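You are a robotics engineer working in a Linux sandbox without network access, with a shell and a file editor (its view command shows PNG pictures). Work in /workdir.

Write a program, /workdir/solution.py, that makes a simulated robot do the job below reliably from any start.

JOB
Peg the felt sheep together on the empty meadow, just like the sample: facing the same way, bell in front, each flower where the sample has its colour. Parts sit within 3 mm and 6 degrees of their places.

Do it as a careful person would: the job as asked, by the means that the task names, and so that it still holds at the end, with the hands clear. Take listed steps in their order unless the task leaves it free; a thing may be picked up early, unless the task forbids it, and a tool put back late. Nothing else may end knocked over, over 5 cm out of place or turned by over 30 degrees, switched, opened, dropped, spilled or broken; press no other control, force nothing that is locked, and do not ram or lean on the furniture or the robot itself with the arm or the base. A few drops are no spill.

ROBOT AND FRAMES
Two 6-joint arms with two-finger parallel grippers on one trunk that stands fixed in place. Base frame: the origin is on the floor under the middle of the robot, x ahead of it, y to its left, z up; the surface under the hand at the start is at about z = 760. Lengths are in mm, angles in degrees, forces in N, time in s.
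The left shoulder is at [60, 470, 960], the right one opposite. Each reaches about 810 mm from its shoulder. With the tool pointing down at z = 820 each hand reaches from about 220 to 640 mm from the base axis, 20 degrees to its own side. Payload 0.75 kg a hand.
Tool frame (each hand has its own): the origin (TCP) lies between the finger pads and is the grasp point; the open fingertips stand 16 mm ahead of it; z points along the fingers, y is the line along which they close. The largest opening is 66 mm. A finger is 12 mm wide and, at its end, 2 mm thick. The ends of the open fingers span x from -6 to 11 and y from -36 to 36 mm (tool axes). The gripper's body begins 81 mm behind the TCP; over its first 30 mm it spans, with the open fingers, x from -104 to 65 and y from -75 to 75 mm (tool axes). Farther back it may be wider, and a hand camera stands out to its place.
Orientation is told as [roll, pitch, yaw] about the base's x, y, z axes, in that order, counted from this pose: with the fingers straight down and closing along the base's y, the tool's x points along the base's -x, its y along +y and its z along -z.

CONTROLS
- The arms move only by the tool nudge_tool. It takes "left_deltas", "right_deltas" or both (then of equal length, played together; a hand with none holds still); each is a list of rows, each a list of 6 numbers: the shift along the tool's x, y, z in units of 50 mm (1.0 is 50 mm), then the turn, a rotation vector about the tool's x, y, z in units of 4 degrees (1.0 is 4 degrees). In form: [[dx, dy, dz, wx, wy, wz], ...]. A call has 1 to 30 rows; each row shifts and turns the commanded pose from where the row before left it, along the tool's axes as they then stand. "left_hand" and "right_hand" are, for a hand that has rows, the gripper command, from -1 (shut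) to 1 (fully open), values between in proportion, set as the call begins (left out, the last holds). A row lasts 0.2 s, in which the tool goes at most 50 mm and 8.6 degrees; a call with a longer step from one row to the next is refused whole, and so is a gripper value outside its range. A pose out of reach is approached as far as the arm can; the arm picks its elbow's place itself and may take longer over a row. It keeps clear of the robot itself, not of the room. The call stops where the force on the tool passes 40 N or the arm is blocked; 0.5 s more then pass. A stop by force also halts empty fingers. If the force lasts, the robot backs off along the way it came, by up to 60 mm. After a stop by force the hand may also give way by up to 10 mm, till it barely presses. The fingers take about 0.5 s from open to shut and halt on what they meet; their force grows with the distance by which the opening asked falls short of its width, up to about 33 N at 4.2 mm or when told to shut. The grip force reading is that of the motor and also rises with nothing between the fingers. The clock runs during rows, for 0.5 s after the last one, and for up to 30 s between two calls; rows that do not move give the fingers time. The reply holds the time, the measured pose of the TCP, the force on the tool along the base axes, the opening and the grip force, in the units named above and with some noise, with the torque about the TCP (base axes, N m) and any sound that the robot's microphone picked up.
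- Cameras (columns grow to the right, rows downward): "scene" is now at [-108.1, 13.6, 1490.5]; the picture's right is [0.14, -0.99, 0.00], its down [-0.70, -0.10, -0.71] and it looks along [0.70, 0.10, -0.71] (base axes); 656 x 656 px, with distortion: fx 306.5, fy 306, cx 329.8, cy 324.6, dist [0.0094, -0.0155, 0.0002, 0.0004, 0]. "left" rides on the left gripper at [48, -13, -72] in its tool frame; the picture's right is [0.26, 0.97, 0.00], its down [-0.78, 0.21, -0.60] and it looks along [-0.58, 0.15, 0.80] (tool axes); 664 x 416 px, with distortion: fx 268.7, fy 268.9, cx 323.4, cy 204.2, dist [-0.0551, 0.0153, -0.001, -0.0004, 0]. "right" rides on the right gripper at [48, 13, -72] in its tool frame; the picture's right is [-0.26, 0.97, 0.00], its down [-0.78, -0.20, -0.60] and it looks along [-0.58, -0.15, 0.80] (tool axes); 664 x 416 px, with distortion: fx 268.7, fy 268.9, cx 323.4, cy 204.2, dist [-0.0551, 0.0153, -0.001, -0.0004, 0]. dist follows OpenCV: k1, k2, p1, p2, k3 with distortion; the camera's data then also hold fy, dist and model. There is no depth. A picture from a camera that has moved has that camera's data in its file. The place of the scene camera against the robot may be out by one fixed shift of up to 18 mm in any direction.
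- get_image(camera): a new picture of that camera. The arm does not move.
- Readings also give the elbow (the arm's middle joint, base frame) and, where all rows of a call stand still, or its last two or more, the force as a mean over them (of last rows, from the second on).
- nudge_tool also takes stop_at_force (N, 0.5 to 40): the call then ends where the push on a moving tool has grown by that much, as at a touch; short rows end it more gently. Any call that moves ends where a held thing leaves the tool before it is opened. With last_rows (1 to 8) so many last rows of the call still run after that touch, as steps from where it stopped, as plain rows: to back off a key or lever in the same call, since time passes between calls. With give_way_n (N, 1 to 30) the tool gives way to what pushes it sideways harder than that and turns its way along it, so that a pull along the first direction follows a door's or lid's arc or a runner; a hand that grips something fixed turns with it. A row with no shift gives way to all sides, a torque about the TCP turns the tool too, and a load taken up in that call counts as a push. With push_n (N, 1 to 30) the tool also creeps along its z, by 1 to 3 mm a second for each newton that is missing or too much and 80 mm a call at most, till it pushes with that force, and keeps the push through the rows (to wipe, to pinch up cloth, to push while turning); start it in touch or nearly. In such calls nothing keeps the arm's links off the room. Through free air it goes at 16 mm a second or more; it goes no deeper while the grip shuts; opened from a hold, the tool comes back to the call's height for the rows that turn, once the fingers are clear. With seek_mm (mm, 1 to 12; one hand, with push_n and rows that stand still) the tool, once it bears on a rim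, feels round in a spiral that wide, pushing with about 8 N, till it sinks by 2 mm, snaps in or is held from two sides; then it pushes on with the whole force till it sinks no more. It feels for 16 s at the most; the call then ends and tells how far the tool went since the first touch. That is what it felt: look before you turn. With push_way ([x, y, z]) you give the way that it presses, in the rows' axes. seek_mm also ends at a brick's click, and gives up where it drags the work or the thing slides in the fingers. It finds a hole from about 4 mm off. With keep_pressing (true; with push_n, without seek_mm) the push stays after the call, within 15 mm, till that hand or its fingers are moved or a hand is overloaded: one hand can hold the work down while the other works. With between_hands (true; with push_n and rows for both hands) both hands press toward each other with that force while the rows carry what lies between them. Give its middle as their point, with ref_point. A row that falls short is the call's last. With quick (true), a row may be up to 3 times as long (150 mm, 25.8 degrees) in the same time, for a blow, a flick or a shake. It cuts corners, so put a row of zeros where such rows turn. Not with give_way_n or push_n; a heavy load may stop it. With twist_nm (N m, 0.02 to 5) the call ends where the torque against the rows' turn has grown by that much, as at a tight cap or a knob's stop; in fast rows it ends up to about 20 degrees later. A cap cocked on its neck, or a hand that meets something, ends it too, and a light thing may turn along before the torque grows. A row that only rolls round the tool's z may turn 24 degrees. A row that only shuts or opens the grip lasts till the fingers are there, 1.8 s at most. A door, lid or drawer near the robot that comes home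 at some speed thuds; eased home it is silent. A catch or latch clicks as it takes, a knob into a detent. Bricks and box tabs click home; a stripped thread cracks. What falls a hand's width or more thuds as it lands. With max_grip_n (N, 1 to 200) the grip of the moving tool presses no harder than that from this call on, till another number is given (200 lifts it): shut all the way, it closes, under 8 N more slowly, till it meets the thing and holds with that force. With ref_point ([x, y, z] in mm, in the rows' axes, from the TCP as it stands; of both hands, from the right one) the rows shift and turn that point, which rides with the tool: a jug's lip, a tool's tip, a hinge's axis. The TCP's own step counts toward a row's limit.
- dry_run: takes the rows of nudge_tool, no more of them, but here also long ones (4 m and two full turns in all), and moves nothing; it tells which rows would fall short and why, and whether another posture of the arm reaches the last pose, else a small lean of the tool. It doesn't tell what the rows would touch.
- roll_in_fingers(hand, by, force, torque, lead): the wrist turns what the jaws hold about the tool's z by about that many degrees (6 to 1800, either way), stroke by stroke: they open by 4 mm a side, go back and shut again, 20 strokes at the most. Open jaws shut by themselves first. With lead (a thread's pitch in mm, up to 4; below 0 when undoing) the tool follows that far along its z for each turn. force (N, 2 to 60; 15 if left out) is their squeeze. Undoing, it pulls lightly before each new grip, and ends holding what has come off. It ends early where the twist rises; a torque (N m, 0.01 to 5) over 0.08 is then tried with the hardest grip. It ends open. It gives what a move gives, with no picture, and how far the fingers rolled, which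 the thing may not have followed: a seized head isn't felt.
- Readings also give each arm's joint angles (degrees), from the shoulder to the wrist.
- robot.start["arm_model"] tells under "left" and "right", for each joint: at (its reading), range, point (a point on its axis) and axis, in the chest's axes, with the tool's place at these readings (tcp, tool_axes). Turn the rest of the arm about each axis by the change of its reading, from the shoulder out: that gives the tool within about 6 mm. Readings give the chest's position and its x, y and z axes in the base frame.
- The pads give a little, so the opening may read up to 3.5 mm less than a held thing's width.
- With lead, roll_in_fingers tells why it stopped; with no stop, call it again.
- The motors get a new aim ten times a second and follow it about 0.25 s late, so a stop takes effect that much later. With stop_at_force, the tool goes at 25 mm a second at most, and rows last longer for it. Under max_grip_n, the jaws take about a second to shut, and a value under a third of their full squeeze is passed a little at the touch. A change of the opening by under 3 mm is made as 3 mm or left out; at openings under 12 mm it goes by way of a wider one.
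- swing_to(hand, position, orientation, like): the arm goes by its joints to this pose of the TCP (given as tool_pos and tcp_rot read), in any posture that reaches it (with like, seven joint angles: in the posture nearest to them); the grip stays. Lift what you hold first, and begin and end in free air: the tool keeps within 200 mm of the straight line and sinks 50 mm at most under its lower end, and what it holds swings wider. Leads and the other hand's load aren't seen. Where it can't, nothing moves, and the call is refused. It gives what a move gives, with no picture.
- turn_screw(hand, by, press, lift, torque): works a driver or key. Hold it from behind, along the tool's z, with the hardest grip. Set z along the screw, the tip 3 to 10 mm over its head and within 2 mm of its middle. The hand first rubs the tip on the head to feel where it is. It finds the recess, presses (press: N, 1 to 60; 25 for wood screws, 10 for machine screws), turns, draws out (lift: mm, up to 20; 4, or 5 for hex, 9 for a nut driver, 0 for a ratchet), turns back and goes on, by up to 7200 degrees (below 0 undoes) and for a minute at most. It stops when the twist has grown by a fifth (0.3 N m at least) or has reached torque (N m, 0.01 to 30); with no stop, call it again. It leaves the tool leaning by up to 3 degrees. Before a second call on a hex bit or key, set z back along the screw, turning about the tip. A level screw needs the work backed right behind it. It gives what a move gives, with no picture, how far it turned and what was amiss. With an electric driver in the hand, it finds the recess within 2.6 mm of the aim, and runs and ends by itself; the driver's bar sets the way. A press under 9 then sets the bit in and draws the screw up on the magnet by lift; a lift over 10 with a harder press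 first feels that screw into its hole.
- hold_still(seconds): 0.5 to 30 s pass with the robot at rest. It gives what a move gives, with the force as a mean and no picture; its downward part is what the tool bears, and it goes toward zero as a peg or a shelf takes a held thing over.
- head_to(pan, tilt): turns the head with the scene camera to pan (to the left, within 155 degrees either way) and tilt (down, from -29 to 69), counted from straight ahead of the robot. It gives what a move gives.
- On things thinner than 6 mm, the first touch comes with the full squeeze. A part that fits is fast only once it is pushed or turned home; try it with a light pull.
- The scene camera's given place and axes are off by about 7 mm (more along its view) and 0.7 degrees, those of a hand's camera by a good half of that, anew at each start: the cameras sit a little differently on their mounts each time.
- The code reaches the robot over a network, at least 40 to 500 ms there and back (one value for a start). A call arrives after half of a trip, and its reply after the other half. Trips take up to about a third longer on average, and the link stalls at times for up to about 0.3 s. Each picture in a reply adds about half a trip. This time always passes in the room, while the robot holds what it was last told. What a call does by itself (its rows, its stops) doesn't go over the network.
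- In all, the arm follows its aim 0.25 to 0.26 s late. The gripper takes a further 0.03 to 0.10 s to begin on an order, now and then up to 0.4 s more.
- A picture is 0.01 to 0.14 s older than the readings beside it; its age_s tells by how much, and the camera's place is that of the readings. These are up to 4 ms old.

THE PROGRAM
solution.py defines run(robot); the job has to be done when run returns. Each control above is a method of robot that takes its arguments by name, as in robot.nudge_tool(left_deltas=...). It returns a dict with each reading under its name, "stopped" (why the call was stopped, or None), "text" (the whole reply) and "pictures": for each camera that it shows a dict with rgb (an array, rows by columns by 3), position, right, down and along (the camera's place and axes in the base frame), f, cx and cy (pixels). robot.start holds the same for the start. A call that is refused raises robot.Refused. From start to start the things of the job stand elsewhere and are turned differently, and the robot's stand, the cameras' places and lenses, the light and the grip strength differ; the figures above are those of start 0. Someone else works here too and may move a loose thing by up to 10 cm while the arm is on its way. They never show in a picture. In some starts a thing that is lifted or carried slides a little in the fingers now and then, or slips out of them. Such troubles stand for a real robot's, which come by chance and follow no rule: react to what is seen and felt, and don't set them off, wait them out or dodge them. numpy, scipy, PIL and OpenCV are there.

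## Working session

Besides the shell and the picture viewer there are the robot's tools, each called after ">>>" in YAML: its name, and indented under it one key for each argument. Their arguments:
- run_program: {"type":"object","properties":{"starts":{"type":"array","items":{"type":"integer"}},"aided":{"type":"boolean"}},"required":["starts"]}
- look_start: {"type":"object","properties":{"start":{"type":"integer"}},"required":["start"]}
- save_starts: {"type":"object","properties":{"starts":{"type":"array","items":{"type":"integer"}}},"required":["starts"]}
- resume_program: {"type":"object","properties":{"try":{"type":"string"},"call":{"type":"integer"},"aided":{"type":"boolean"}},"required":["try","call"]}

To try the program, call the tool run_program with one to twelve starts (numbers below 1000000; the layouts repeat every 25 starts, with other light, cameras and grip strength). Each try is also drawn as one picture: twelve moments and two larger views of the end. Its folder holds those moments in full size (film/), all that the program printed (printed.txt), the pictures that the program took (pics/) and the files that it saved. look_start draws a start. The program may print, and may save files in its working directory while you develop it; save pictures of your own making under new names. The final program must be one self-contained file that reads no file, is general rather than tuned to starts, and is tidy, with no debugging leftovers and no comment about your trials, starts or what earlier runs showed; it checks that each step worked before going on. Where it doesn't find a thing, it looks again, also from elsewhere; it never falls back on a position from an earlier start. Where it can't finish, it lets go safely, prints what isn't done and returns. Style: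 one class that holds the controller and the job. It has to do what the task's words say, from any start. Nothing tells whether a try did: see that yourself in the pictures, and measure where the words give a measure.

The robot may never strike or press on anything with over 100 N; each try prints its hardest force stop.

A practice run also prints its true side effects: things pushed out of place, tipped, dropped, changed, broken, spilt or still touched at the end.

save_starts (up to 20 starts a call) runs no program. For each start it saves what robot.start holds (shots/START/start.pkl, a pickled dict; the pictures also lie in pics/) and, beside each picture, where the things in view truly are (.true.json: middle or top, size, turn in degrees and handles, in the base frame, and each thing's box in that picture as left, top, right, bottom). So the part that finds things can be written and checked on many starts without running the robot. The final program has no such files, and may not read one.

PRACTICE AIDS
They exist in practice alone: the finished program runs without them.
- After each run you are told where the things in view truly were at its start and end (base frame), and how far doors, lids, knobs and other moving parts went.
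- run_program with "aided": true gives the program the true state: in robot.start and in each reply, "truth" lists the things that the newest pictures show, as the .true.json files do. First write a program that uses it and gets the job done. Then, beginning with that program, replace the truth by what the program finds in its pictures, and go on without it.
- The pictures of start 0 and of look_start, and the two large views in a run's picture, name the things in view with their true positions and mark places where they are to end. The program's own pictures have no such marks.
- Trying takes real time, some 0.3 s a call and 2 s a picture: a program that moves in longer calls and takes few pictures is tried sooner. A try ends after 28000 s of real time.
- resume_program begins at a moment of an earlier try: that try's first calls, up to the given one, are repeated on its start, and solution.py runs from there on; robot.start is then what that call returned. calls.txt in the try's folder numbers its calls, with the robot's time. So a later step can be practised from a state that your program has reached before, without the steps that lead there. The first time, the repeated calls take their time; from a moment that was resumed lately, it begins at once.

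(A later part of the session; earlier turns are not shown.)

```bash
cd /workdir && cat dev/e12.py; ls dev; for r in 020 021 022; do echo == $r; cut -c1-220 runs/${r}_start0/notes.txt | head -60; done
```

```text
def run(robot):
    b=restore(robot,'019_start0',587);R=b.robot;hand='right';arm=b.arms[hand];seat=b.seats[12];ear=seat.part
    seat.part=None;b.loose.append(ear);G=inv(ear.in_hand);mid=seat_pose(seat)[:3,3]
    rep=lambda tag:say(tag,'F',R.last[hand+'_force'],true(b,'ear',mid),true(b,'head'))
    for tilt,dy,dz in ((4,0,0),(8,0,0),(8,-1,-1),(0,1,0),(12,0,0),(4,0,-1),(6,-1,0),(6,0,1)):
        b.grip(hand,15.6+9)
        b.straight(hand,withdrawn(ear.pose@G,12),within=3);b.measure(hand,seat,ear)
        tool=ear.pose@G
        b.straight(hand,withdrawn(tool,5),5,within=3);b.edge(hand,np.zeros(3),[withdrawn(tool,2)[:3,3],tool[:3,3]],False)
        if norm((b.tool_at(hand)-tool)[:3,3])>1.3: b.edge(hand,np.zeros(3),[tool[:3,3]])
        ear.in_hand=inv(b.tool_at(hand))@ear.pose
        b.grip(hand,0,max_grip_n=8);b.loose.remove(ear);arm.holds=ear;ear.pivot=shift(0,9.5,14.4);b.measure(hand,seat,ear);rep(f'--- {tilt} {dy} {dz} gripped')
        goal=seat_pose(seat)@shift(0,dy,5+dz)@turn('x',tilt)@shift(z=-5)
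        b.straight(hand,goal@inv(ear.in_hand),2,free=False);b.measure(hand,seat,ear);rep('   turned')
        b.release(hand,15.6+6);b.measure(hand,seat,ear);rep('   released')
        b.note(R.hold_still(seconds=30));b.look('left');rep('   30 s')
    R.save()
b1.py
b2.py
b3.py
base0.py
crop.py
dry.py
e1.py
e10.py
e11.py
e12.py
e2.py
e3.py
e4.py
e5.py
e6.py
e7.py
e8.py
e9.py
ed.py
f1.py
f2.pkl
f2.py
f3.py
f3_body.pkl
f3_collar.pkl
f3_ear.pkl
f3_flower.pkl
f3_head.pkl
f3_leg.pkl
f3_tuft.pkl
f4.py
f5.py
f6.py
g1.py
g2.py
g3.py
j1.py
j2.py
j3.py
k1.py
k2.py
k3.py
k4.py
k5.py
k6.py
k7.py
kin.py
lib.py
lib_head.txt
logger.py
mk.sh
mont.py
n1.py
p1.py
p2.py
p3.py
p4.py
plot.py
pnp.pkl
q1.py
q2.py
q3.py
res.py
s1.py
t1.py
t10.py
t11.py
t2.py
t3.py
t4.py
t5.py
t6.py
t7.py
t8.py
t9.py
tr.py
tr2.py
trace.py
v1.py
v2.py
vis0.py
== 020
[t1209 c2]   grip 0.0 25.9 F [2.8, 1.8, -0.7] q [38. 48. 39.  5. 73. -4.]
start tip [ 3.1 -2.6 28. ] F [2.8, 1.8, -0.7] ([([553.0, -58.0, 895.0], -44.0, 8)], [([548.0, -84.0, 883.0], 136.0, 0)], [([535.0, -52.0, 770.0], 137.0, 0)]) ["right joints allow a turn about the tool's z of: [180.0, -17
TROUBLE the right arm cannot reach
== 021
[t1209 c2]   grip 0.0 25.8 F [3.5, 2.3, -0.1] q [38. 48. 39.  5. 73. -4.]
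start tip [ 3.2 -2.5 27.6] F [3.5, 2.3, -0.1] ([([553.0, -58.0, 895.0], -44.0, 8)], [([548.0, -84.0, 883.0], 136.0, 0)], [([535.0, -52.0, 770.0], 137.0, 0)]) ["right joints allow a turn about the tool's z of: [180.0, -17
hover tip [0.2 0.2 8.3] F [2.2, 2.6, 0.1] ([([553.0, -58.0, 895.0], -44.0, 8)], [([548.0, -84.0, 883.0], 136.0, 0)], [([535.0, -52.0, 770.0], 137.0, 0)]) ["right joints allow a turn about the tool's z of: [180.0, -170.0]
   edge [-0.  -0.2  2. ] dz 0.0 F [1.2, 0.1, 0.5]
  pre tip [-0.  -0.2  5. ] F [1.2, 0.1, 0.5] ([([553.0, -58.0, 895.0], -44.0, 8)], [([548.0, -84.0, 883.0], 136.0, 0)], [([535.0, -52.0, 770.0], 137.0, 0)]) ["right joints allow a turn about the tool's z of: [180.0, -170
press 2 tip [-0.4 -0.2 -1.1] F [-2.4, -1.8, 1.5] ([([553.0, -59.0, 894.0], -44.0, 13)], [([547.0, -85.0, 883.0], 136.0, 3)], [([535.0, -52.0, 770.0], 137.0, 0)]) ["right joints allow a turn about the tool's z of: [180.0,
  lifted tip [ 0.7 -0.3  1.5] F [1.9, 2.2, 0.0] ([([553.0, -58.0, 895.0], -44.0, 8)], [([548.0, -83.0, 883.0], 136.0, 0)], [([535.0, -52.0, 770.0], 137.0, 0)]) ["right joints allow a turn about the tool's z of: [180.0, -
   edge [-0.6 -0.3 -2.9] dz 0.0 F [-1.3, -0.3, -0.4]
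  pre tip [-0.6 -0.3  0.1] F [-1.3, -0.3, -0.4] ([([553.0, -58.0, 895.0], -44.0, 8)], [([548.0, -83.0, 883.0], 136.0, 0)], [([535.0, -52.0, 770.0], 137.0, 0)]) ["right joints allow a turn about the tool's z of: [180.0, -
press 6 tip [ 1.5  0.3 -1.2] F [-3.8, -3.1, 2.6] ([([554.0, -58.0, 894.0], -45.0, 13)], [([548.0, -84.0, 883.0], 137.0, 3)], [([535.0, -52.0, 770.0], 137.0, 0)]) ["right joints allow a turn about the tool's z of: [180.0,
  lifted tip [0.  1.1 5.1] F [0.3, 0.6, -0.5] ([([553.0, -58.0, 895.0], -45.0, 8)], [([548.0, -84.0, 883.0], 137.0, 0)], [([535.0, -52.0, 770.0], 137.0, 0)]) ["right joints allow a turn about the tool's z of: [180.0, -17
   edge [ 0.6 -0.2  0.6] dz 0.0 F [-2.6, -0.9, -0.4]
  pre tip [ 0.6 -0.2  3.6] F [-2.6, -0.9, -0.4] ([([553.0, -58.0, 895.0], -45.0, 8)], [([548.0, -84.0, 883.0], 137.0, 0)], [([535.0, -52.0, 770.0], 137.0, 0)]) ["right joints allow a turn about the tool's z of: [180.0, -
press 12 tip [ 1.5  0.7 -1.4] F [-3.7, -3.1, 3.7] ([([554.0, -58.0, 893.0], -45.0, 14)], [([548.0, -84.0, 883.0], 137.0, 4)], [([535.0, -52.0, 770.0], 137.0, 0)]) ["right joints allow a turn about the tool's z of: [180.0
  lifted tip [ 0.7 -0.5  4.3] F [3.3, 2.0, 0.2] ([([553.0, -58.0, 895.0], -45.0, 8)], [([547.0, -84.0, 883.0], 136.0, 0)], [([535.0, -52.0, 770.0], 137.0, 0)]) ["right joints allow a turn about the tool's z of: [180.0, -
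   edge [-1.  -0.4  2.2] dz 0.0 F [-3.8, -2.8, -0.7]
  pre tip [-1.  -0.4  5.2] F [-3.8, -2.8, -0.7] ([([553.0, -58.0, 895.0], -45.0, 8)], [([547.0, -84.0, 883.0], 136.0, 0)], [([535.0, -52.0, 770.0], 137.0, 0)]) ["right joints allow a turn about the tool's z of: [180.0, -
press 20 tip [ 3.2  2.  -1.3] F [-3.7, -2.4, 11.0] ([([555.0, -57.0, 893.0], -45.0, 14)], [([549.0, -83.0, 883.0], 137.0, 4)], [([535.0, -52.0, 770.0], 137.0, 0)]) ["right joints allow a turn about the tool's z of: [180.
  lifted tip [-0.2 -0.5  2.3] F [-2.1, -1.3, -1.2] ([([554.0, -59.0, 895.0], -45.0, 8)], [([548.0, -84.0, 883.0], 136.0, 0)], [([535.0, -52.0, 770.0], 137.0, 0)]) ["right joints allow a turn about the tool's z of: [180.0
   edge [0.9 0.  0.2] dz 0.0 F [0.1, -0.7, -0.4]
  pre tip [0.9 0.  3.2] F [0.1, -0.7, -0.4] ([([554.0, -59.0, 895.0], -45.0, 8)], [([548.0, -84.0, 883.0], 136.0, 0)], [([535.0, -52.0, 770.0], 137.0, 0)]) ["right joints allow a turn about the tool's z of: [180.0, -170.
press 30 tip [ 4.5  3.6 -2. ] F [1.9, -0.5, 15.9] ([([557.0, -56.0, 893.0], -45.0, 15)], [([551.0, -83.0, 883.0], 137.0, 5)], [([535.0, -52.0, 770.0], 137.0, 0)]) ["right joints allow a turn about the tool's z of: [180.0
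  lifted tip [-0.6  0.1  1.6] F [2.0, 1.2, -0.4] ([([553.0, -59.0, 895.0], -45.0, 8)], [([547.0, -84.0, 883.0], 136.0, 0)], [([535.0, -52.0, 770.0], 137.0, 0)]) ["right joints allow a turn about the tool's z of: [180.0, 
== 022
[t1210 c5]   meas m 0.87 n 121 seat [ 0.4 -2.9  1.1  1.  -0.1 -0.1] rel [-0.3 -0.2 -0.2 -8.3 -0.4  0.2]
   edge [-0.8 -0.3  3.7] dz -2.0 F [-4.2, -2.3, -0.2]
   edge [ 0.6 -0.2  3.1] dz 0.0 F [2.0, 0.6, -0.2]
[t1220 c10]   grip 12.8 7.5 F [-0.8, -1.1, -0.7] q [37. 48. 44.  9. 66. -7.]
[t1220 c12]   meas m 0.81 n 35 seat [-0.2 -0.1 -0.4  0.2 -0.3 -0. ] hand [ 0.2  0.4  0.8 -1.  -0.8 -0.2] rel [-0.3 -0.9 -7.7 -9.9 -1.   0.1]
--- 4 0 0 gripped F [-0.8, -1.1, -0.7] [([553.0, -58.0, 895.0], -44.0, 8)] [([548.0, -84.0, 883.0], 136.0, 0)]
[t1226 c15]   meas m 0.79 n 51 seat [-0.5  1.7 -0.  -0.5 -0.4  0.5] hand [-0.1 -0.2 -0.2 -0.9 -0.9  0.1] rel [-0.2 -0.3 -6.7  3.2 -0.3 -0.3]
   turned F [0.2, 0.2, -0.8] [([551.0, -58.0, 899.0], -43.0, 5)] [([547.0, -83.0, 883.0], 137.0, 0)]
[t1234 c21]   meas m 0.81 n 108 seat [ 0.1 -0.6 -0.4 -0.1  0.9  0. ] rel [-0.5 -0.4 -0.1 -8.  -0.6 -1.4]
   released F [0.5, 0.5, 0.6] [([553.0, -58.0, 895.0], -45.0, 8)] [([547.0, -83.0, 883.0], 137.0, 0)]
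   30 s F [-0.1, -0.1, -0.2] [([553.0, -58.0, 895.0], -45.0, 8)] [([547.0, -83.0, 883.0], 137.0, 0)]
[t1273 c27]   meas m 0.83 n 122 seat [ 0.1  0.   0.5  0.1 -0.3 -0.1] rel [-0.4  0.1 -0.2 -7.3 -0.6 -1. ]
   edge [-0.4 -1.  -0.3] dz -2.0 F [4.5, 2.9, 0.2]
[t1282 c32]   grip 14.7 6.9 F [0.5, 1.4, -0.4] q [38. 47. 47.  8. 63. -6.]
[t1282 c34]   meas m 0.73 n 55 seat [ 0.1 -0.3 -0.3 -0.  -0.1  0.6] hand [ 0.5 -0.2  0.7 -1.4 -3.9  1.2] rel [ 0.5 -0.4 -7.6 -8.8 -4.1 -0.1]
--- 8 0 0 gripped F [0.5, 1.4, -0.4] [([553.0, -58.0, 895.0], -43.0, 9)] [([548.0, -83.0, 883.0], 137.0, 0)]
[t1290 c37]   meas m 0.68 n 67 seat [ 0.2 -0.1  0.6  0.5  0.3  0. ] hand [-0.  -0.6  0.3 -1.9 -0.  -0.1] rel [ 0.3  0.1 -6.5  6.  -0.6  0.1]
   turned F [-0.8, 0.1, -0.6] [([553.0, -59.0, 900.0], -42.0, 6)] [([548.0, -83.0, 883.0], 137.0, 1)]
[t1298 c43]   meas m 0.80 n 107 seat [-0.1 -0.1 -0.5 -0.5 -0.4  0. ] rel [-0.3 -0.3 -0.1 -8.2  0.1 -2. ]
   released F [1.0, 0.1, 0.7] [([553.0, -58.0, 895.0], -45.0, 8)] [([548.0, -83.0, 883.0], 137.0, 0)]
   30 s F [0.9, -0.2, 0.1] [([553.0, -58.0, 895.0], -45.0, 8)] [([548.0, -83.0, 883.0], 137.0, 0)]
[t1341 c51]   meas m 0.85 n 125 seat [ 0.3  0.3  0.7  0.   0.  -0.2] rel [-0.   0.  -0.1 -7.1 -0.8 -1.6]
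   edge [-0.7  0.   3.4] dz -2.0 F [0.2, 0.3, 0.9]
   edge [-1.1 -1.2  0.6] dz 0.0 F [-3.1, -1.7, -1.2]
[t1350 c56]   grip 11.8 6.9 F [-2.3, -1.9, -0.7] q [38. 47. 47.  8. 63. -6.]
[t1350 c58]   meas m 0.73 n 34 seat [ 0.3  0.7 -0.7 -0.3  0.4  0.6] hand [-0.3 -0.5 -2.3 -2.6 -2.4  1.3] rel [ 0.3 -1.2 -7.5 -9.1 -3.  -0.8]
--- 8 -1 -1 gripped F [-2.3, -1.9, -0.7] [([553.0, -56.0, 895.0], -41.0, 9)] [([548.0, -82.0, 883.0], 138.0, 1)]
[t1358 c62]   meas m 0.69 n 29 seat [ 0.3 -1.2  0.1  0.6  0.9  1.4] hand [-0.2 -0.1 -0.7 -1.9 -0.6  1.8] rel [ 0.5  0.4 -8.4  6.2 -1.8  0.7]
   turned F [1.6, 0.8, 0.0] [([553.0, -59.0, 897.0], -38.0, 5)] [([549.0, -83.0, 883.0], 140.0, 1)]
[t1367 c68]   meas m 0.80 n 105 seat [-0.6  1.1 -0.5 -0.5 -0.9  0.4] rel [-0.6 -0.6  0.1 -8.4 -0.8  0.4]
   released F [-0.2, 0.2, -0.2] [([553.0, -57.0, 895.0], -41.0, 9)] [([548.0, -83.0, 883.0], 140.0, 0)]
   30 s F [-0.2, -0.4, -0.4] [([553.0, -57.0, 895.0], -41.0, 9)] [([548.0, -83.0, 883.0], 140.0, 0)]
[t1407 c75]   meas m 0.84 n 122 seat [-0.1 -0.2  0.7 -0.  -0.2 -0.1] rel [-0.1 -0.1  0.1 -7.3 -2.1  0.2]
   edge [0.9 1.  2. ] dz -2.0 F [0.7, -0.6, -0.4]
   edge [0.8 0.5 1.7] dz 0.0 F [1.1, 0.4, -1.0]
[t1417 c80]   grip 13.4 8.1 F [3.1, 2.0, 0.3] q [ 38.  47.  46.   8.  63. -10.]
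[t1417 c82]   meas m 0.83 n 40 seat [ 0.2  0.1 -0.1  0.1  0.3  0.5] hand [-0.  -0.8 -0.4 -0.4 -2.8  1.1] rel [ 0.7 -0.4 -7.8 -7.5 -5.1  1. ]
--- 0 1 0 gripped F [3.1, 2.0, 0.3] [([553.0, -57.0, 895.0], -39.0, 9)] [([549.0, -83.0, 883.0], 140.0, 1)]
[t1422 c85]   meas m 0.76 n 46 seat [ 2.1  0.7  0.2 -0.2  1.3 -2.2] hand [-0.1 -0.2  0.1  0.5 -0.1  0.3] rel [ 0.2  0.6 -8.4  1.6 -1.   2.4]
   turned F [1.5, 1.9, 0.9] [([555.0, -56.0, 896.0], -40.0, 4)] [([550.0, -82.0, 883.0], 138.0, 2)]
[t1430 c91]   meas m 0.82 n 123 seat [-2.5 -1.2  0.4 -0.4 -1.3  0. ] rel [ 0.1 -0.1 -0.2 -6.1 -0.5  0.2]
   released F [3.3, 2.1, 1.6] [([553.0, -57.0, 895.0], -43.0, 8)] [([548.0, -83.0, 883.0], 138.0, 0)]
   30 s F [1.5, 0.2, -0.3] [([553.0, -57.0, 895.0], -43.0, 8)] [([548.0, -83.0, 883.0], 138.0, 0)]
[t1470 c98]   meas m 0.84 n 121 seat [ 0.2  0.4 -0.6  0.6 -0.5  0.5] rel [ 0.2 -0.1 -0.1 -7.3 -0.5 -0.1]
   edge [-1.1 -1.2 -3. ] dz -2.0 F [-2.8, -1.8, -0.9]
   edge [-1.5 -0.3 -3.1] dz 0.0 F [-2.8, -2.4, -1.1]
[t1480 c103]   grip 15.0 7.5 F [0.6, 0.6, -0.8] q [37. 48. 46.  9. 64. -9.]
[t1480 c105]   meas m 0.70 n 61 seat [-0.3 -0.3  0.1  0.1 -0.1 -0.1] hand [-0.7 -0.6  0.6 -1.5 -1.  -1. ] rel [ 0.4 -0.3 -7.8 -8.7 -1.8 -1.1]
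--- 12 0 0 gripped F [0.6, 0.6, -0.8] [([553.0, -58.0, 895.0], -43.0, 8)] [([548.0, -83.0, 883.0], 138.0, 0)]
[t1489 c109]   meas m 0.62 n 56 seat [-0.5  0.1  1.5  2.8 -2.2  0.2] hand [ 0.  -0.4  0.4 -0.2  1.2  0.3] rel [-0.1  0.8 -7.4  8.4  0.9  0.3]
   turned F [0.1, 0.0, 1.5] [([551.0, -60.0, 900.0], -41.0, 10)] [([547.0, -83.0, 883.0], 139.0, 3)]
[t1497 c115]   meas m 0.79 n 101 seat [ 1.8  1.5 -2.2 -2.4  1.6 -0.1] rel [-0.6 -0.3 -0.2 -8.7 -0.6  1.3]
   released F [-1.4, -0.4, -1.3] [([553.0, -56.0, 895.0], -41.0, 8)] [([548.0, -82.0, 883.0], 139.0, 0)]
   30 s F [-0.2, 0.4, 0.7] [([553.0, -56.0, 895.0], -41.0, 8)] [([548.0, -82.0, 883.0], 139.0, 0)]
[t1536 c121]   meas m 0.84 n 125 seat [-1.1 -0.5  0.9 -0.3  0.5  0.9] rel [ 0.  -0.  -0.1 -7.  -1.3  0.4]
   edge [-1.3 -0.5  0.9] dz -2.0 F [-2.4, -1.2, -0.7]
   edge [-0.3 -0.1  0.8] dz 0.0 F [2.4, 1.2, 0.4]
[t1544 c125]   grip 14.1 5.7 F [2.8, 1.6, 1.3] q [ 37.  47.  46.   9.  63. -10.]
[t1544 c127]   meas m 0.75 n 46 seat [ 0.1  0.4 -0.2 -0.4  0.4 -0. ] hand [-0.4 -0.3  0.  -0.5 -2.3 -0.4] rel [ 0.2 -0.3 -7.6 -6.7 -3.6  0.1]
--- 4 0 -1 gripped F [2.8, 1.6, 1.3] [([553.0, -56.0, 895.0], -41.0, 8)] [([549.0, -82.0, 883.0], 139.0, 0)]
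```

```bash
cd /workdir && wc -l src/*.py && cat src/e_motion.py
```

```text
  177 src/a_geom.py
  408 src/b_shapes.py
  389 src/c_vision.py
  261 src/e_motion.py
  234 src/f_survey.py
  115 src/g_plan.py
  303 src/h_job.py
 1887 total

# ---------------------------------------------------------------- the robot and its job

GRIP_FRAME = shift(3.1, 0.0, -0.7)
CAMERA_MOUNT = {"left": twist([45.4, -13, -71.5, -31.15, -23.97, 72.42]),
                "right": twist([45.4, 13, -71.5, -25.68, -33.37, 100.78])}
JOINT_SAG = np.array([0.0, -0.8, -0.45, 0.0, 0.0, 0.0])
JOINT_FRICTION = np.array([0.37, 0.8, 0.4, 0.12, 0.12, 0.15])
OFFSET_DOUBT = np.array([2.0, 0.7, 0.7, 2.5, 2.5, 2.5])
LEVEL_DOUBT = (5, 5, 0.01, 0.01, 0.01, 8)
SURVEY_HEIGHT = 940.0
STANCES = [(0, 5, 0, 330, 140), (0, 35, 0, 260, 0), (40, 22, 30, 280, 0), (-40, 22, -30, 280, 0),
           (0, 15, 70, 310, 60), (0, 15, -70, 310, 60)]
SURE, LIKELY, FAINT = 0.43, 0.31, 0.2
RESTS_ON = {"body": ("leg",), "collar": ("body",), "head": ("collar", "body"), "ear": ("head",)}
MOST_LEAN, HOVER = 66.0, 35.0
OPEN_PLAY, RELEASE_PLAY = 11.0, 6.0
HOP, DETOUR = 2.5, 7.0
RUBS = [(2.5, 4.0), (2.5, 4.0), (2.0, 6.0), (3.5, 4.5), (2.5, 7.0), (4.0, 5.5), (1.5, 5.0), (3.0, 6.0)]
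SUNK = -2.2
MOST_TRIES = 10
FINE_JOINTS = [1, 3, 4]
TRAVEL_HEIGHTS = (860.0, 900.0, 945.0, 990.0, 1040.0)
DODGES = np.array([[0, 0, 0, 0, 0, 0], [-8, -1, 0, 0, 0, 0], [0, -9, 16, 0, -7, 0], [-16, -7, 10, 0, -3, 0]], float)
CAMERA_TURNS = np.array([pointing(azimuth, lean, spin) for azimuth in range(0, 360, 15)
                         for lean in (2, 15, 28, 40, 52) for spin in (-80, -40, 0, 40, 80, 180)])


class Trouble(Exception):
    """A step did not work."""


class SheepBuilder:
    """The controller of the two arms and the job that they do."""

    def __init__(self, robot):
        self.robot = robot
        self.arms = {hand: arm_geometry(robot.start, hand) for hand in HANDS}
        self.ground, self.rack = Thing(part=None), Thing(part=None)
        self.stages, self.seats, self.loose, self.fixtures, self.table, self.failures = [], [], [], [], [], []
        self.last_spot = np.array([450.0, 0.0, TABLE])
        self.note(robot.start)
        for hand, arm in self.arms.items():
            arm.offsets, arm.mount, arm.holds = np.zeros(6), CAMERA_MOUNT[hand], None
            arm.sag = JOINT_SAG.copy()
            arm.aim = shift(*forward(arm, arm.joints + arm.sag)[2][:3, 3]) @ pointing(0, 0)

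    # ------------------------------------------------------------ the arms

    def note(self, reply):
        for hand, arm in self.arms.items():
            arm.joints = read_joints(arm, reply, hand)
            arm.opening = reply[hand + "_gripper_width"]
            if getattr(arm, "holds", None):
                arm.holds.pose = self.tool_at(hand) @ arm.holds.in_hand

    def tool_at(self, hand, joints=None):
        """Where the point between the fingers truly is at these readings."""
        arm = self.arms[hand]
        return forward(arm, (arm.joints if joints is None else joints) + arm.offsets)[2] @ GRIP_FRAME

    def joints_for(self, hand, poses):
        arm = self.arms[hand]
        return inverse(arm, poses @ inv(GRIP_FRAME)) - arm.offsets

    def strain(self, hand, poses, slack=0.0):
        """Grows as the arm nears a limit, a singular posture or the robot's base; infinite where it cannot go."""
        joints = self.joints_for(hand, poses)
        low, high = self.arms[hand].range.T
        room = np.minimum(joints - np.maximum(low + 6, [-99, -99, 24, -125, 10, -999]),
                          np.minimum(high - [6, 1.5, 6, 6, 6, 6], [99, 99, 150, 125, 999, 999]) - joints)
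        room = np.concatenate([room, base_gap(poses)[..., None]], -1)
        with np.errstate(invalid="ignore"):
            return np.where(np.all(room > -slack * np.array([1, 0.2, 1, 1, 1, 1, 1]), -1),
                            np.sum(ramp(room, np.array([20, 6, 20, 20, 20, 20, 15]), 0) ** 2, -1), np.inf)

    def limbs(self, hand, joints=None):
        """The gripper and the forearm as things."""
        arm = self.arms[hand]
        joints = arm.joints if joints is None else joints
        return [place(gripper(round(arm.opening * 2) / 2), self.tool_at(hand, joints)),
                place(FOREARM, forward(arm, joints + arm.offsets)[1])]

    def obstacles(self):
        """Points on everything that stands on the table."""
        return np.concatenate([np.zeros((0, 3))] + [cloud(thing) for thing in self.things])

    def other_arm(self, hand):
        held = self.arms[OTHER[hand]].holds
        return np.concatenate([cloud(limb) for limb in self.limbs(OTHER[hand]) + [held] * bool(held)])

    def room(self, hand, joints, points, enough=40.0):
        """How far the arm and what it holds stay from these points, the table and the robot's base."""
        limbs, held = self.limbs(hand, joints), self.arms[hand].holds
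        if held:
            limbs.append(place(held.shape, limbs[0].pose @ held.in_hand))
        return min(base_gap(limbs[0].pose) + 20, *(
            min(clearance(limb.shape, limb.pose, points, enough), lowest(limb.shape, limb.pose) - TABLE) for limb in limbs))

    # ------------------------------------------------------------ moving

    def drive(self, hand, aims, pace=30.0):
        """Aim the joints at one set of angles after another."""
        arm = self.arms[hand]
        rows, aim = [], arm.aim
        for goal in forward(arm, aims)[2]:
            step = difference(goal, aim)
            count = int(max(norm(step[:3]) / pace, norm(step[3:]) / 7.5)) + 1
            for pose in [blend(aim, goal, (k + 1) / count) for k in range(count)]:
                rows.append((untwist(inv(aim) @ pose) / [50, 50, 50, 4, 4, 4]).tolist())
                aim = pose
        for first in range(0, len(rows), 30):
            reply = self.robot.nudge_tool(**{hand + "_deltas": rows[first:first + 30]})
            self.note(reply)
            if reply["stopped"] or "out of reach" in reply["text"]:
                arm.sag = JOINT_SAG.copy()
                arm.aim = forward(arm, arm.joints + arm.sag)[2]
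                raise Trouble(f"the {hand} arm was stopped: {reply['stopped'] or 'out of reach'}")
        arm.aim = aim

    def follow(self, hand, path, pace=30.0, free=True):
        """Lead the joints along a path.

        Each joint is aimed beyond its goal by what its sag and friction hold back, and is then left in the middle
        of its friction. In free air, what a joint falls short by corrects its sag."""
        arm = self.arms[hand]
        path = np.vstack([arm.joints, path])
        aims = list(path[1:] + arm.sag + senses(path) * JOINT_FRICTION)
        self.drive(hand, aims + aims[-1:] * 3 + [path[-1] + arm.sag], pace)
        if free:
            gain = 0.6 if np.ptp(path, axis=0).max() > 3 else np.array([0.8, 0.5, 0.8, 0.3, 0.3, 0.3])
            arm.sag = np.clip(arm.sag + gain * np.clip(path[-1] - arm.joints, -0.8, 0.8), JOINT_SAG - 2, JOINT_SAG + 2)

    def straight(self, hand, goal, pace=6.0, free=True, within=np.inf):
        """Move the tool along a straight line at so many mm a row, again if it does not end within so many mm."""
        if not np.isfinite(self.strain(hand, goal, 4)):
            raise Trouble(f"the {hand} arm cannot reach")
        for _ in range(3):
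            start = self.tool_at(hand)
            step = difference(goal, start)
            count = int(max(norm(step[:3]), 3 * norm(step[3:])) / pace) + 1
            poses = np.array([blend(start, goal, (k + 1) / count) for k in range(count)])
            self.follow(hand, self.joints_for(hand, poses), free=free)
            if norm((self.tool_at(hand) - goal)[:3, 3]) < within:
                break

    def fine_path(self, hand, point, targets):
        """Lead a point of the tool through nearby targets by the shoulder and the wrist alone.

        The other joints stay stuck in their friction, so they add no error."""
        joints, path, steps = self.arms[hand].joints, [], np.eye(6)[FINE_JOINTS]
        for target in targets:
            for _ in range(2):
                here, *moved = carry(self.tool_at(hand, joints + np.r_[np.zeros((1, 6)), 0.01 * steps]), [point])[:, 0]
                joints = joints + np.linalg.solve((moved - here).T / 0.01, target - here) @ steps
            path.append(joints)
        if np.abs(path - self.arms[hand].joints).max() > 12:
            raise Trouble(f"the {hand} arm cannot make a fine move here")

    def edge(self, hand, point, targets, free=True):
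        self.follow(hand, self.fine_path(hand, point, targets), free=free)

    def routes(self, hand, goal):
        """Joint paths to a goal: straight if it is near, else over the work, ever higher and wider."""
        arm = self.arms[hand]

        def chain(*stops):
            return np.vstack([np.linspace(a, b, int(np.max(np.abs(b - a) / [2.2, 2, 3, 5, 5, 7])) + 2)[1:]
                              for a, b in zip(stops, stops[1:]) if np.any(a != b)] or [stops[0]])

        if norm((self.tool_at(hand, goal) - self.tool_at(hand))[:3, 3]) < 90:
            yield chain(arm.joints, goal)
        for dodge, height in itertools.product(DODGES, TRAVEL_HEIGHTS):
            level = np.vstack([arm.joints + dodge, chain(arm.joints + dodge, goal + dodge)])
            reach = self.tool_at(hand, level)[:, :3, 3] - arm.shoulder
            rise = np.arcsin((height - arm.shoulder[2]) / norm(reach)) - np.arcsin(reach[:, 2] / norm(reach))
            high = level - np.outer(np.degrees(np.maximum(rise, 0)), [0, 1, 0, 0, 0, 0])
            yield np.vstack([chain(arm.joints, level[0], high[0])[:-1], high, chain(high[-1], level[-1], goal)])

    def free_route(self, hand, goal, points, margin=22.0):
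        """The first route that keeps the margin, or less near its ends where those have less."""
        ends = [self.arms[hand].joints, goal]
        rooms = [self.room(hand, end, points, margin) - 3 for end in ends]
        for path in self.routes(hand, goal):
            spots = self.tool_at(hand, path)[:, :3, 3]
            needed = np.min([room + 0.1 * norm(spots - self.tool_at(hand, end)[:3, 3])
                             for room, end in zip(rooms, ends)] + [np.full(len(path), margin)], 0)
            if all(self.room(hand, joints, points, margin) >= need for joints, need in zip(path, needed)):
                return path
        return None

    def travel(self, hand, pose):
        """Go to a pose through free air; the other arm makes way if it must and its hand is empty."""
        if not np.isfinite(self.strain(hand, pose, 4)):
            raise Trouble(f"the {hand} arm cannot reach")
        goal, other = self.joints_for(hand, pose), self.other_arm(hand)
        path = self.free_route(hand, goal, np.r_[self.obstacles(), other]) if self.room(hand, goal, other) > 20 else None
        if path is None and not self.arms[OTHER[hand]].holds:
            self.park(OTHER[hand])
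            path = self.free_route(hand, goal, self.obstacles())
        if path is None:
            raise Trouble(f"the {hand} arm has no free way")
        self.follow(hand, path, 45.0)

    def park(self, hand):
        side = 1 if hand == "left" else -1
        goal = self.joints_for(hand, shift(330, 350 * side, 1030) @ pointing(-25 * side, 10))
        if np.abs(goal - self.arms[hand].joints).max() > 4:
            points = np.r_[self.obstacles(), self.other_arm(hand)]
            path = self.free_route(hand, goal, points)
            if path is None:
                path = max(self.routes(hand, goal), key=lambda way: min(self.room(hand, at, points) for at in way[2:]))
            self.follow(hand, path, 45.0)

    def grip(self, hand, opening, **options):
        """Open or shut the fingers with the arm at rest."""
        options[hand + "_hand"] = float(np.clip(2 * opening / FULL_OPEN - 1, -1, 1))
        self.note(self.robot.nudge_tool(**{hand + "_deltas": [[0.0] * 6] * 3}, **options))

    # ------------------------------------------------------------ looking

    def look(self, hand):
        view = make_view(self.robot.get_image(camera=hand)["pictures"][hand], np.eye(4))
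        view.hand, view.joints, view.others = hand, self.arms[hand].joints, self.limbs(OTHER[hand])
        view.own = self.limbs(hand)[0].shape[:4]
        return self.aimed(view)

    def aimed(self, view):
        """Give a view its camera's pose and the fingers that block it, as the arm is now known."""
        tool = self.tool_at(view.hand, view.joints)
        view.pose, view.fingers = tool @ self.arms[view.hand].mount, [place(view.own, tool)] + view.others
        return view

    def viewpoint(self, hand, sights, distance, penalty, seen=()):
        """A pose from which the hand's camera has a clear view of these points, and its cost.

        The penalty rates the direction from the points to the camera; the seen things do not count as in the way."""
        arm, target = self.arms[hand], np.mean(sights, 0)
        poses, costs = [], []
        for angle, farther in itertools.product((14, 32, 48), (1.0, 1.25, 1.55)):
            back = CAMERA_TURNS[:, :3, :3] @ turn("y", -angle)[:3, 2] * -1
            pose = CAMERA_TURNS.copy()
            pose[:, :3, 3] = target + back * distance * farther - pose[:, :3, :3] @ arm.mount[:3, 3]
            effort = np.abs(np.nan_to_num(self.joints_for(hand, pose)) - arm.joints)[:, 3:].sum(1) / 500
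            poses.append(pose)
            costs.append(self.strain(hand, pose) + penalty(back) + 1.5 * (farther - 1) + effort)
        poses, costs = np.concatenate(poses), np.concatenate(costs)
        costs[lowest(gripper(FULL_OPEN), poses) < TABLE + 40] = np.inf
        points, other = self.obstacles(), self.other_arm(hand)
        screens = [thing for thing in self.things if thing not in seen] + self.limbs(OTHER[hand])
        best = (None, np.inf)
        for k in np.argsort(costs)[:400]:
            if costs[k] >= best[1]:
                break
            joints, eye = self.joints_for(hand, poses[k]), carry(poses[k], arm.mount[:3, 3])
            if self.room(hand, joints, other, 30) >= 30 and self.room(hand, joints, points, 20) >= 20:
                cost = costs[k] + 4 * hidden(eye, sights, screens + [place(gripper(FULL_OPEN)[:4], poses[k])]).mean()
                if cost < best[1] and self.free_route(hand, joints, np.r_[points, other]) is not None:
                    best = (poses[k], cost)
        return best
```

```bash
cd /workdir && cat src/h_job.py
```

```text
    # ------------------------------------------------------------ handling a part

    def above(self, hand, pose, least_lift):
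        """The pose, raised till the gripper is clear with its fingers wide open or with what they hold."""
        held = self.arms[hand].holds
        points = np.r_[finger_points(pose, self.arms[hand].opening if held else FULL_OPEN), carry(pose, BODY_POINTS)]
        if held:
            points = np.r_[points, cloud(place(held.shape, pose @ held.in_hand))]
        return shift(z=max(least_lift, -headroom(relief(self.things), points)[MARGINS.index(10 if held else 5.5)])) @ pose

    def spot(self, views, part, doubt, reach):
        """Find a part again near where it was."""
        found = recognise(views, part.shape, [part.pose], self.scene_round(part.pose[:3, 3], part), part.floor, doubt, reach)
        if found.rating < FAINT:
            raise Trouble(f"the {part.kind} part is not where it should be")
        part.pose = found.pose

    def pick(self, way):
        """Take a part, looking at it from afar and from near, and lift it clear."""
        hand, part, arm = way.hand, way.part, self.arms[way.hand]
        self.last_spot, planned = part.pose[:3, 3], part.pose
        self.travel(hand, self.above(hand, part.pose @ way.pose @ shift(z=-15), HOVER))
        far = self.look(hand)
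        self.spot([far], part, (5, 5, 1.5, 2, 2, 6), 14)
        if norm((part.pose - planned)[:3, 3]) > 10:
            return False
        self.grip(hand, way.width + OPEN_PLAY)
        self.straight(hand, withdrawn(part.pose @ way.pose, 14), 8)
        views = [self.look(hand), far]
        self.spot(views[:1], part, (2, 2, 1.5, 1, 1, 3), 4)
        part.doubt = np.array([2, 2, 2.5, 2, 2, 4])
        fit(views, [part], self.scene_round(part.pose[:3, 3], part), (4, 2.5, 2),
            loose_rig(views, part.pose[:3, 3], (0.7, 0.7, 0.7, 0.15, 0.15, 0.15)))
        tool = part.pose @ way.pose
        self.straight(hand, withdrawn(tool, 5), 5, within=3)
        self.edge(hand, np.zeros(3), [withdrawn(tool, 2)[:3, 3], tool[:3, 3]], free=False)
        for _ in range(2):
            miss = (self.tool_at(hand) - tool)[:3, 3]
            if norm(miss) > 1.5:
                self.edge(hand, np.zeros(3), [tool[:3, 3]], free=miss[2] < 4)
        in_hand = inv(self.tool_at(hand)) @ part.pose
        self.grip(hand, 0, max_grip_n=KINDS[part.kind].squeeze)
        if not 0.4 * way.width < arm.opening < way.width + 4:
            self.release(hand, way.width + OPEN_PLAY)
            raise Trouble(f"the fingers missed the {part.kind} part")
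        self.loose.remove(part)
        part.in_hand = shift(y=-carry(in_hand, way.point)[1]) @ in_hand
        part.pivot = inv(part.in_hand) @ shift(*carry(part.in_hand, way.point))
        part.width, part.floor, arm.holds = way.width, -np.inf, part
        if arm.opening < way.width - 2.5:
            part.shape = squashed(part.shape, way.point, way.pose[:3, 1], (arm.opening + 1) / way.width)
        self.straight(hand, shift(z=14) @ self.tool_at(hand), 4, free=False)
        self.straight(hand, self.above(hand, self.tool_at(hand), 16), 8)
        self.check_hold(hand)
        return True

    def check_hold(self, hand):
        """See how the part sits in the fingers, which may have turned it."""
        part, view = self.arms[hand].holds, self.look(hand)
        scene, tries = self.scene_round(part.pose[:3, 3]), []
        for angle in (0, -18, 18):
            trial = place(part.shape, part.pose @ part.pivot @ turn("y", angle) @ inv(part.pivot), (1, 0.5, 1, 4, 8, 4))
            trial.pivot = part.pivot
            fit([view], [trial], scene, (8, 5, 3, 2))
            tries.append((rate([view], trial, scene) * (0.85 * (trial.count > 40) if angle else 1), trial.pose))
        part.pose = max(tries, key=lambda found: found[0])[1]
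        part.in_hand = inv(self.tool_at(hand)) @ part.pose

    def release(self, hand, opening):
        """Open the fingers, draw them up and away, and open them fully."""
        arm = self.arms[hand]
        part, arm.holds = arm.holds, None
        if part:
            part.shape, part.pivot = SHAPES[part.kind], shift(*SHAPES[part.kind][0].centre)
            self.loose.append(part)
        self.grip(hand, opening)
        self.straight(hand, withdrawn(self.tool_at(hand), 14), 4, free=False)
        self.straight(hand, self.above(hand, self.tool_at(hand) @ shift(z=-15), 15), 8)
        self.grip(hand, FULL_OPEN)

    def put_down(self, hand, rest):
        part = self.arms[hand].holds
        if rest.seat:
            return self.insert(hand, rest.seat, np.eye(4))
        tool = rest.pose @ inv(part.in_hand)
        self.travel(hand, self.above(hand, tool, 25))
        self.straight(hand, shift(z=5) @ tool)
        self.edge(hand, np.zeros(3), [tool[:3, 3] + [0, 0, z] for z in (3, 1, -1)], free=False)
        self.release(hand, part.width + RELEASE_PLAY)
        middle = carry(rest.pose, KINDS[part.kind].middle)
        tilts = KINDS[part.kind].usual + KINDS[part.kind].fallen * (part.kind in ("ear", "tuft"))
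        self.loose.remove(part)
        found = self.recognise_part([self.look(hand)], part.kind, resting(part.kind, tilts, middle, self.level_at(middle)), reach=12)
        if found.rating < LIKELY:
            raise Trouble(f"the {part.kind} part is not where it was put")
        self.loose.append(found)

    def group_of(self, seat):
        """The meadow or the rack that a seat belongs to, and all that stands on it."""
        if seat.base is not self.rack:
            return self.built
        return [self.rack.part] + [part for part in self.loose if self.level_at(part.pose[:3, 3]) == TABLE + RACK_TOP]

    def watch(self, hand, seat):
        """Set the other hand's camera where it sees the part meet its seat from the side."""
        side, part = self.tool_at(hand)[:3, 1], self.arms[hand].holds
        tip = carry(part.pose, seat.tip)
        sights = np.r_[mouth(seat) + ring(7, z=1, count=6), tip + ring(7, z=4, count=6), [tip + [0, 0, 12]]]
        pose, _ = self.viewpoint(OTHER[hand], sights, 140, lambda back: 2 * (1 - np.abs(back @ side)) + 3 * np.abs(back[:, 2] - 0.4),
                                 [seat.base.part])
        if pose is not None:
            self.travel(OTHER[hand], pose)

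    def measure(self, hand, seat, part):
        """Fit the work, and then a seat's base and the part at it, to the pictures of both hands."""
        views = [self.look(hand), self.look(OTHER[hand])]
        base, centre = seat.base.part, mouth(seat)
        group = [thing for thing in self.group_of(seat) if thing is not part]
        others = self.scene_round(centre, part, *group)
        whole = place(merged(group, group[0].pose), group[0].pose, (4, 4, 3, 1, 1, 2))
        whole.pivot = shift(*carry(inv(whole.pose), centre))
        fit(views, [whole], others + [part], (14, 8, 4), loose_rig(views, centre, (3, 3, 3, 0.4, 0.4, 0.4)))
        move_with(group, whole.pose)
        if seat.kind == "body" or base is group[0]:
            base, rest = whole, []
            whole.doubt = np.array([1.5, 1.5, 1.5, 0.5, 0.5, 1])
        else:
            rest = [place(merged([thing for thing in group if thing is not base], whole.pose), whole.pose, [1e-3] * 6)]
            base.doubt = np.array([1.5, 1.5, 0.7, 1.5, 1.5, 2.5])
        held = self.arms[hand].holds
        if not held:
            part.pose = seat_pose(seat) @ part.on_seat
        part.doubt = np.array([1.5, 0.7, 1.5, 3, 6, 3] if held else [1.5, 1.5, 3, 4, 4, 4])
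        fit(views, [base, part] + rest, others, (8, 5, 3, 2), loose_rig(views, centre, (1.5, 1.5, 1.5, 0.3, 0.3, 0.3)))
        move_with(group, whole.pose)
        if held:
            part.in_hand = inv(self.tool_at(hand)) @ part.pose
        return views

    def tip_offset(self, hand, seat):
        """Where the held part's peg or hole is, from the mouth of its seat."""
        return carry(self.arms[hand].holds.pose, seat.tip) - mouth(seat)

    def rub(self, hand, seat, radius, depth):
        """Press the held part lightly on its seat's mouth and lead it round a spiral till it sinks in."""
        arm = self.arms[hand]
        tip = carry(arm.holds.in_hand, seat.tip)
        self.edge(hand, tip, [mouth(seat, 2)])
        rounds = np.tile(ring(radius, count=5), (3, 1)) * np.sqrt(np.linspace(0.1, 1, 15))[:, None]
        offsets = np.r_[np.outer([1, -1, -0.6 * depth, -depth], UP), rounds - [0, 0, depth], np.outer([depth] * 2, DOWN)]
        path = self.fine_path(hand, tip, mouth(seat) + offsets)
        ways = senses(np.vstack([arm.joints, path]))
        ways[:, 1] = 1
        for aims in np.split(path + arm.sag + ways * JOINT_FRICTION, [9, 14]):
            self.drive(hand, aims)
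            if self.tip_offset(hand, seat)[2] < SUNK:
                break
        self.drive(hand, [path[-1] + arm.sag])

    def insert(self, hand, seat, symmetry):
        """Bring the held part over a seat, rub it in, lower it and let go; gives how far from its place it then is."""
        part = self.arms[hand].holds

        def tool(height):
            return shift(z=height) @ seat_pose(seat) @ symmetry @ inv(part.in_hand)

        self.last_spot = mouth(seat)
        self.travel(hand, self.above(hand, tool(seat.depth), 25))
        self.straight(hand, tool(seat.depth + 9))
        self.watch(hand, seat)
        self.measure(hand, seat, part)
        for radius, depth in RUBS:
            cost, short = room_cost(relief(self.things), tool(0), part.width, RELEASE_PLAY, seat.depth - seat.peck + 1)
            if not np.isfinite(cost + self.strain(hand, tool(0), 4)):
                raise Trouble(f"the {part.kind} part sits badly in the fingers")
            self.straight(hand, tool(seat.depth + 4), 3, within=3)
            self.measure(hand, seat, part)
            self.rub(hand, seat, radius, depth)
            self.measure(hand, seat, part)
            if self.tip_offset(hand, seat)[2] < SUNK:
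                break
            self.straight(hand, shift(z=5) @ self.tool_at(hand), 3, free=False)
        else:
            raise Trouble(f"the {part.kind} part does not go in")
        heights = np.linspace(self.tip_offset(hand, seat)[2], (short or -1) - seat.depth, int(seat.depth / 2.5) + 1)
        self.edge(hand, carry(part.in_hand, seat.tip), [mouth(seat, height) for height in heights[1:]], free=False)
        self.release(hand, part.width + RELEASE_PLAY)
        part.on_seat, part.floor = symmetry, seat_floor(seat)
        part.pose = seat_pose(seat) @ symmetry
        self.measure(hand, seat, part)
        group = self.group_of(seat)
        move_with(group + [part] * (part not in group), shift(*group[0].pose[:2, 3], TABLE) @ turn("z", heading(group[0].pose[:2, 0])))

    # ------------------------------------------------------------ the job

    def held_way(self, hand, seat, onward):
        """How the part in the fingers goes on: into its seat with one of its symmetries, or to a rest."""
        part = self.arms[hand].holds
        hold = Record(pose=inv(part.in_hand)[None], point=part.pivot[None, :3, 3], width=np.array([part.width]), cost=np.zeros(1))
        costs = self.seat_costs(hand, relief(self.things), seat, hold)[:, 0] if seat else np.array([np.inf])
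        way = Record(cost=costs.min(), rest=None, symmetry=symmetries(part.kind)[np.argmin(costs)])
        if way.cost > HOP + 2 + least(onward, GRASPS[part.kind].cost):
            way = min(way, self.best_rest(part, {hand: hold}, onward), key=lambda way: way.cost)
        return way

    def advance(self, seat):
        """Take a part and put it into a seat, or down where it can be taken better."""
        onward = self.onward_costs(seat, self.things)
        way = self.choose_way(seat, onward)
        if not np.isfinite(way.cost):
            raise Trouble(f"no {seat.kind} part is in reach")
        self.failures.append((seat.kind, way.pose))
        if self.pick(way):
            onward = self.held_way(way.hand, seat, onward)
            if not np.isfinite(onward.cost):
                raise Trouble(f"the {seat.kind} part has nowhere to go")
            if onward.rest:
                self.put_down(way.hand, onward.rest)
            else:
                self.insert(way.hand, seat, onward.symmetry)
                distance, angle = seat_error(seat, way.part.pose)
                if way.part.match < 0.3 or distance > 3 or angle > 10:
                    raise Trouble(f"the {seat.kind} part does not sit well")
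                self.loose.remove(way.part)
                seat.part = way.part
        self.failures.pop()

    def fetch_early(self, part):
        """Bring a part nearer if the growing sheep would stand in the way to it."""
        seat = [seat for seat in self.seats if seat.kind == part.kind][-1]
        sheep = [stand_in(other) for other in self.seats[:self.seats.index(seat)]]
        picks = self.pick_costs(part)
        if least(self.pick_costs(part, sheep)) > least(picks) + 2:
            way = self.detour(part, picks, self.onward_costs(seat, self.built + sheep), sheep)
            if np.isfinite(way.cost) and self.pick(way):
                self.put_down(way.hand, way.rest)

    def let_go(self):
        """Put down what a hand still holds, and leave both hands open and clear."""
        for hand, arm in self.arms.items():
            part = arm.holds
            if part and arm.opening > 3:
                with contextlib.suppress(Trouble):
                    self.straight(hand, self.above(hand, self.tool_at(hand), 20), free=False)
                    self.check_hold(hand)
                    seat = next(seat for seat in self.seats if seat.kind == part.kind and not seat.part)
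                    way = self.held_way(hand, None, self.onward_costs(seat, self.things))
                    if way.rest:
                        self.put_down(hand, way.rest)
            if arm.holds and arm.opening <= 3:
                self.last_spot, arm.holds = part.pose[:3, 3], None
            if arm.opening < FULL_OPEN - 3:
                self.release(hand, arm.opening + RELEASE_PLAY)

    def attempt(self, step, *arguments):
        """Do a step; if it does not work, let go and take stock again."""
        for step in [functools.partial(step, *arguments)] + [self.recover] * 3:
            try:
                return step()
            except Trouble as trouble:
                print(f"{trouble}; looking again")
        raise Trouble("the arms cannot go on")

    def recover(self):
        self.let_go()
        self.take_stock(self.overview(self.ground.part.pose[:3, 3], STANCES[:4]))

    def next_seat(self):
        """The first empty seat that has all that it rests on, and has not been given up."""
        for seat in self.seats:
            needs = RESTS_ON.get(seat.kind, ())
            if not seat.part and seat.base.part and seat.tries < MOST_TRIES and all(
                    other.part for other in self.seats if other.kind in needs):
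                return seat
        return None

    def work(self):
        self.take_stock(self.begin())
        self.seats = sum((self.order_of(stage) for stage in self.stages[:1]), []) + sum(self.stages[1:], [])
        for part in [part for part in self.loose if part.kind not in RACKED]:
            if part in self.loose:
                self.attempt(self.fetch_early, part)
        while seat := self.next_seat():
            if seat.kind == "ear" and not any(other.tries for other in self.seats if other.kind == "ear"):
                first = self.seats.index(seat)
                self.seats[first:first + 2] = self.order_of(self.seats[first:first + 2])
                seat = self.seats[first]
            seat.tries += 1
            self.attempt(self.advance, seat)


def run(robot):
    builder = SheepBuilder(robot)
    try:
        builder.work()
    except Trouble as trouble:
        print(trouble)
    builder.let_go()
    for hand in HANDS:
        builder.park(hand)
    missing = [seat.kind for seat in builder.seats if not seat.part]
    print("not done: " + ", ".join(missing) if missing else "the sheep is finished")
```

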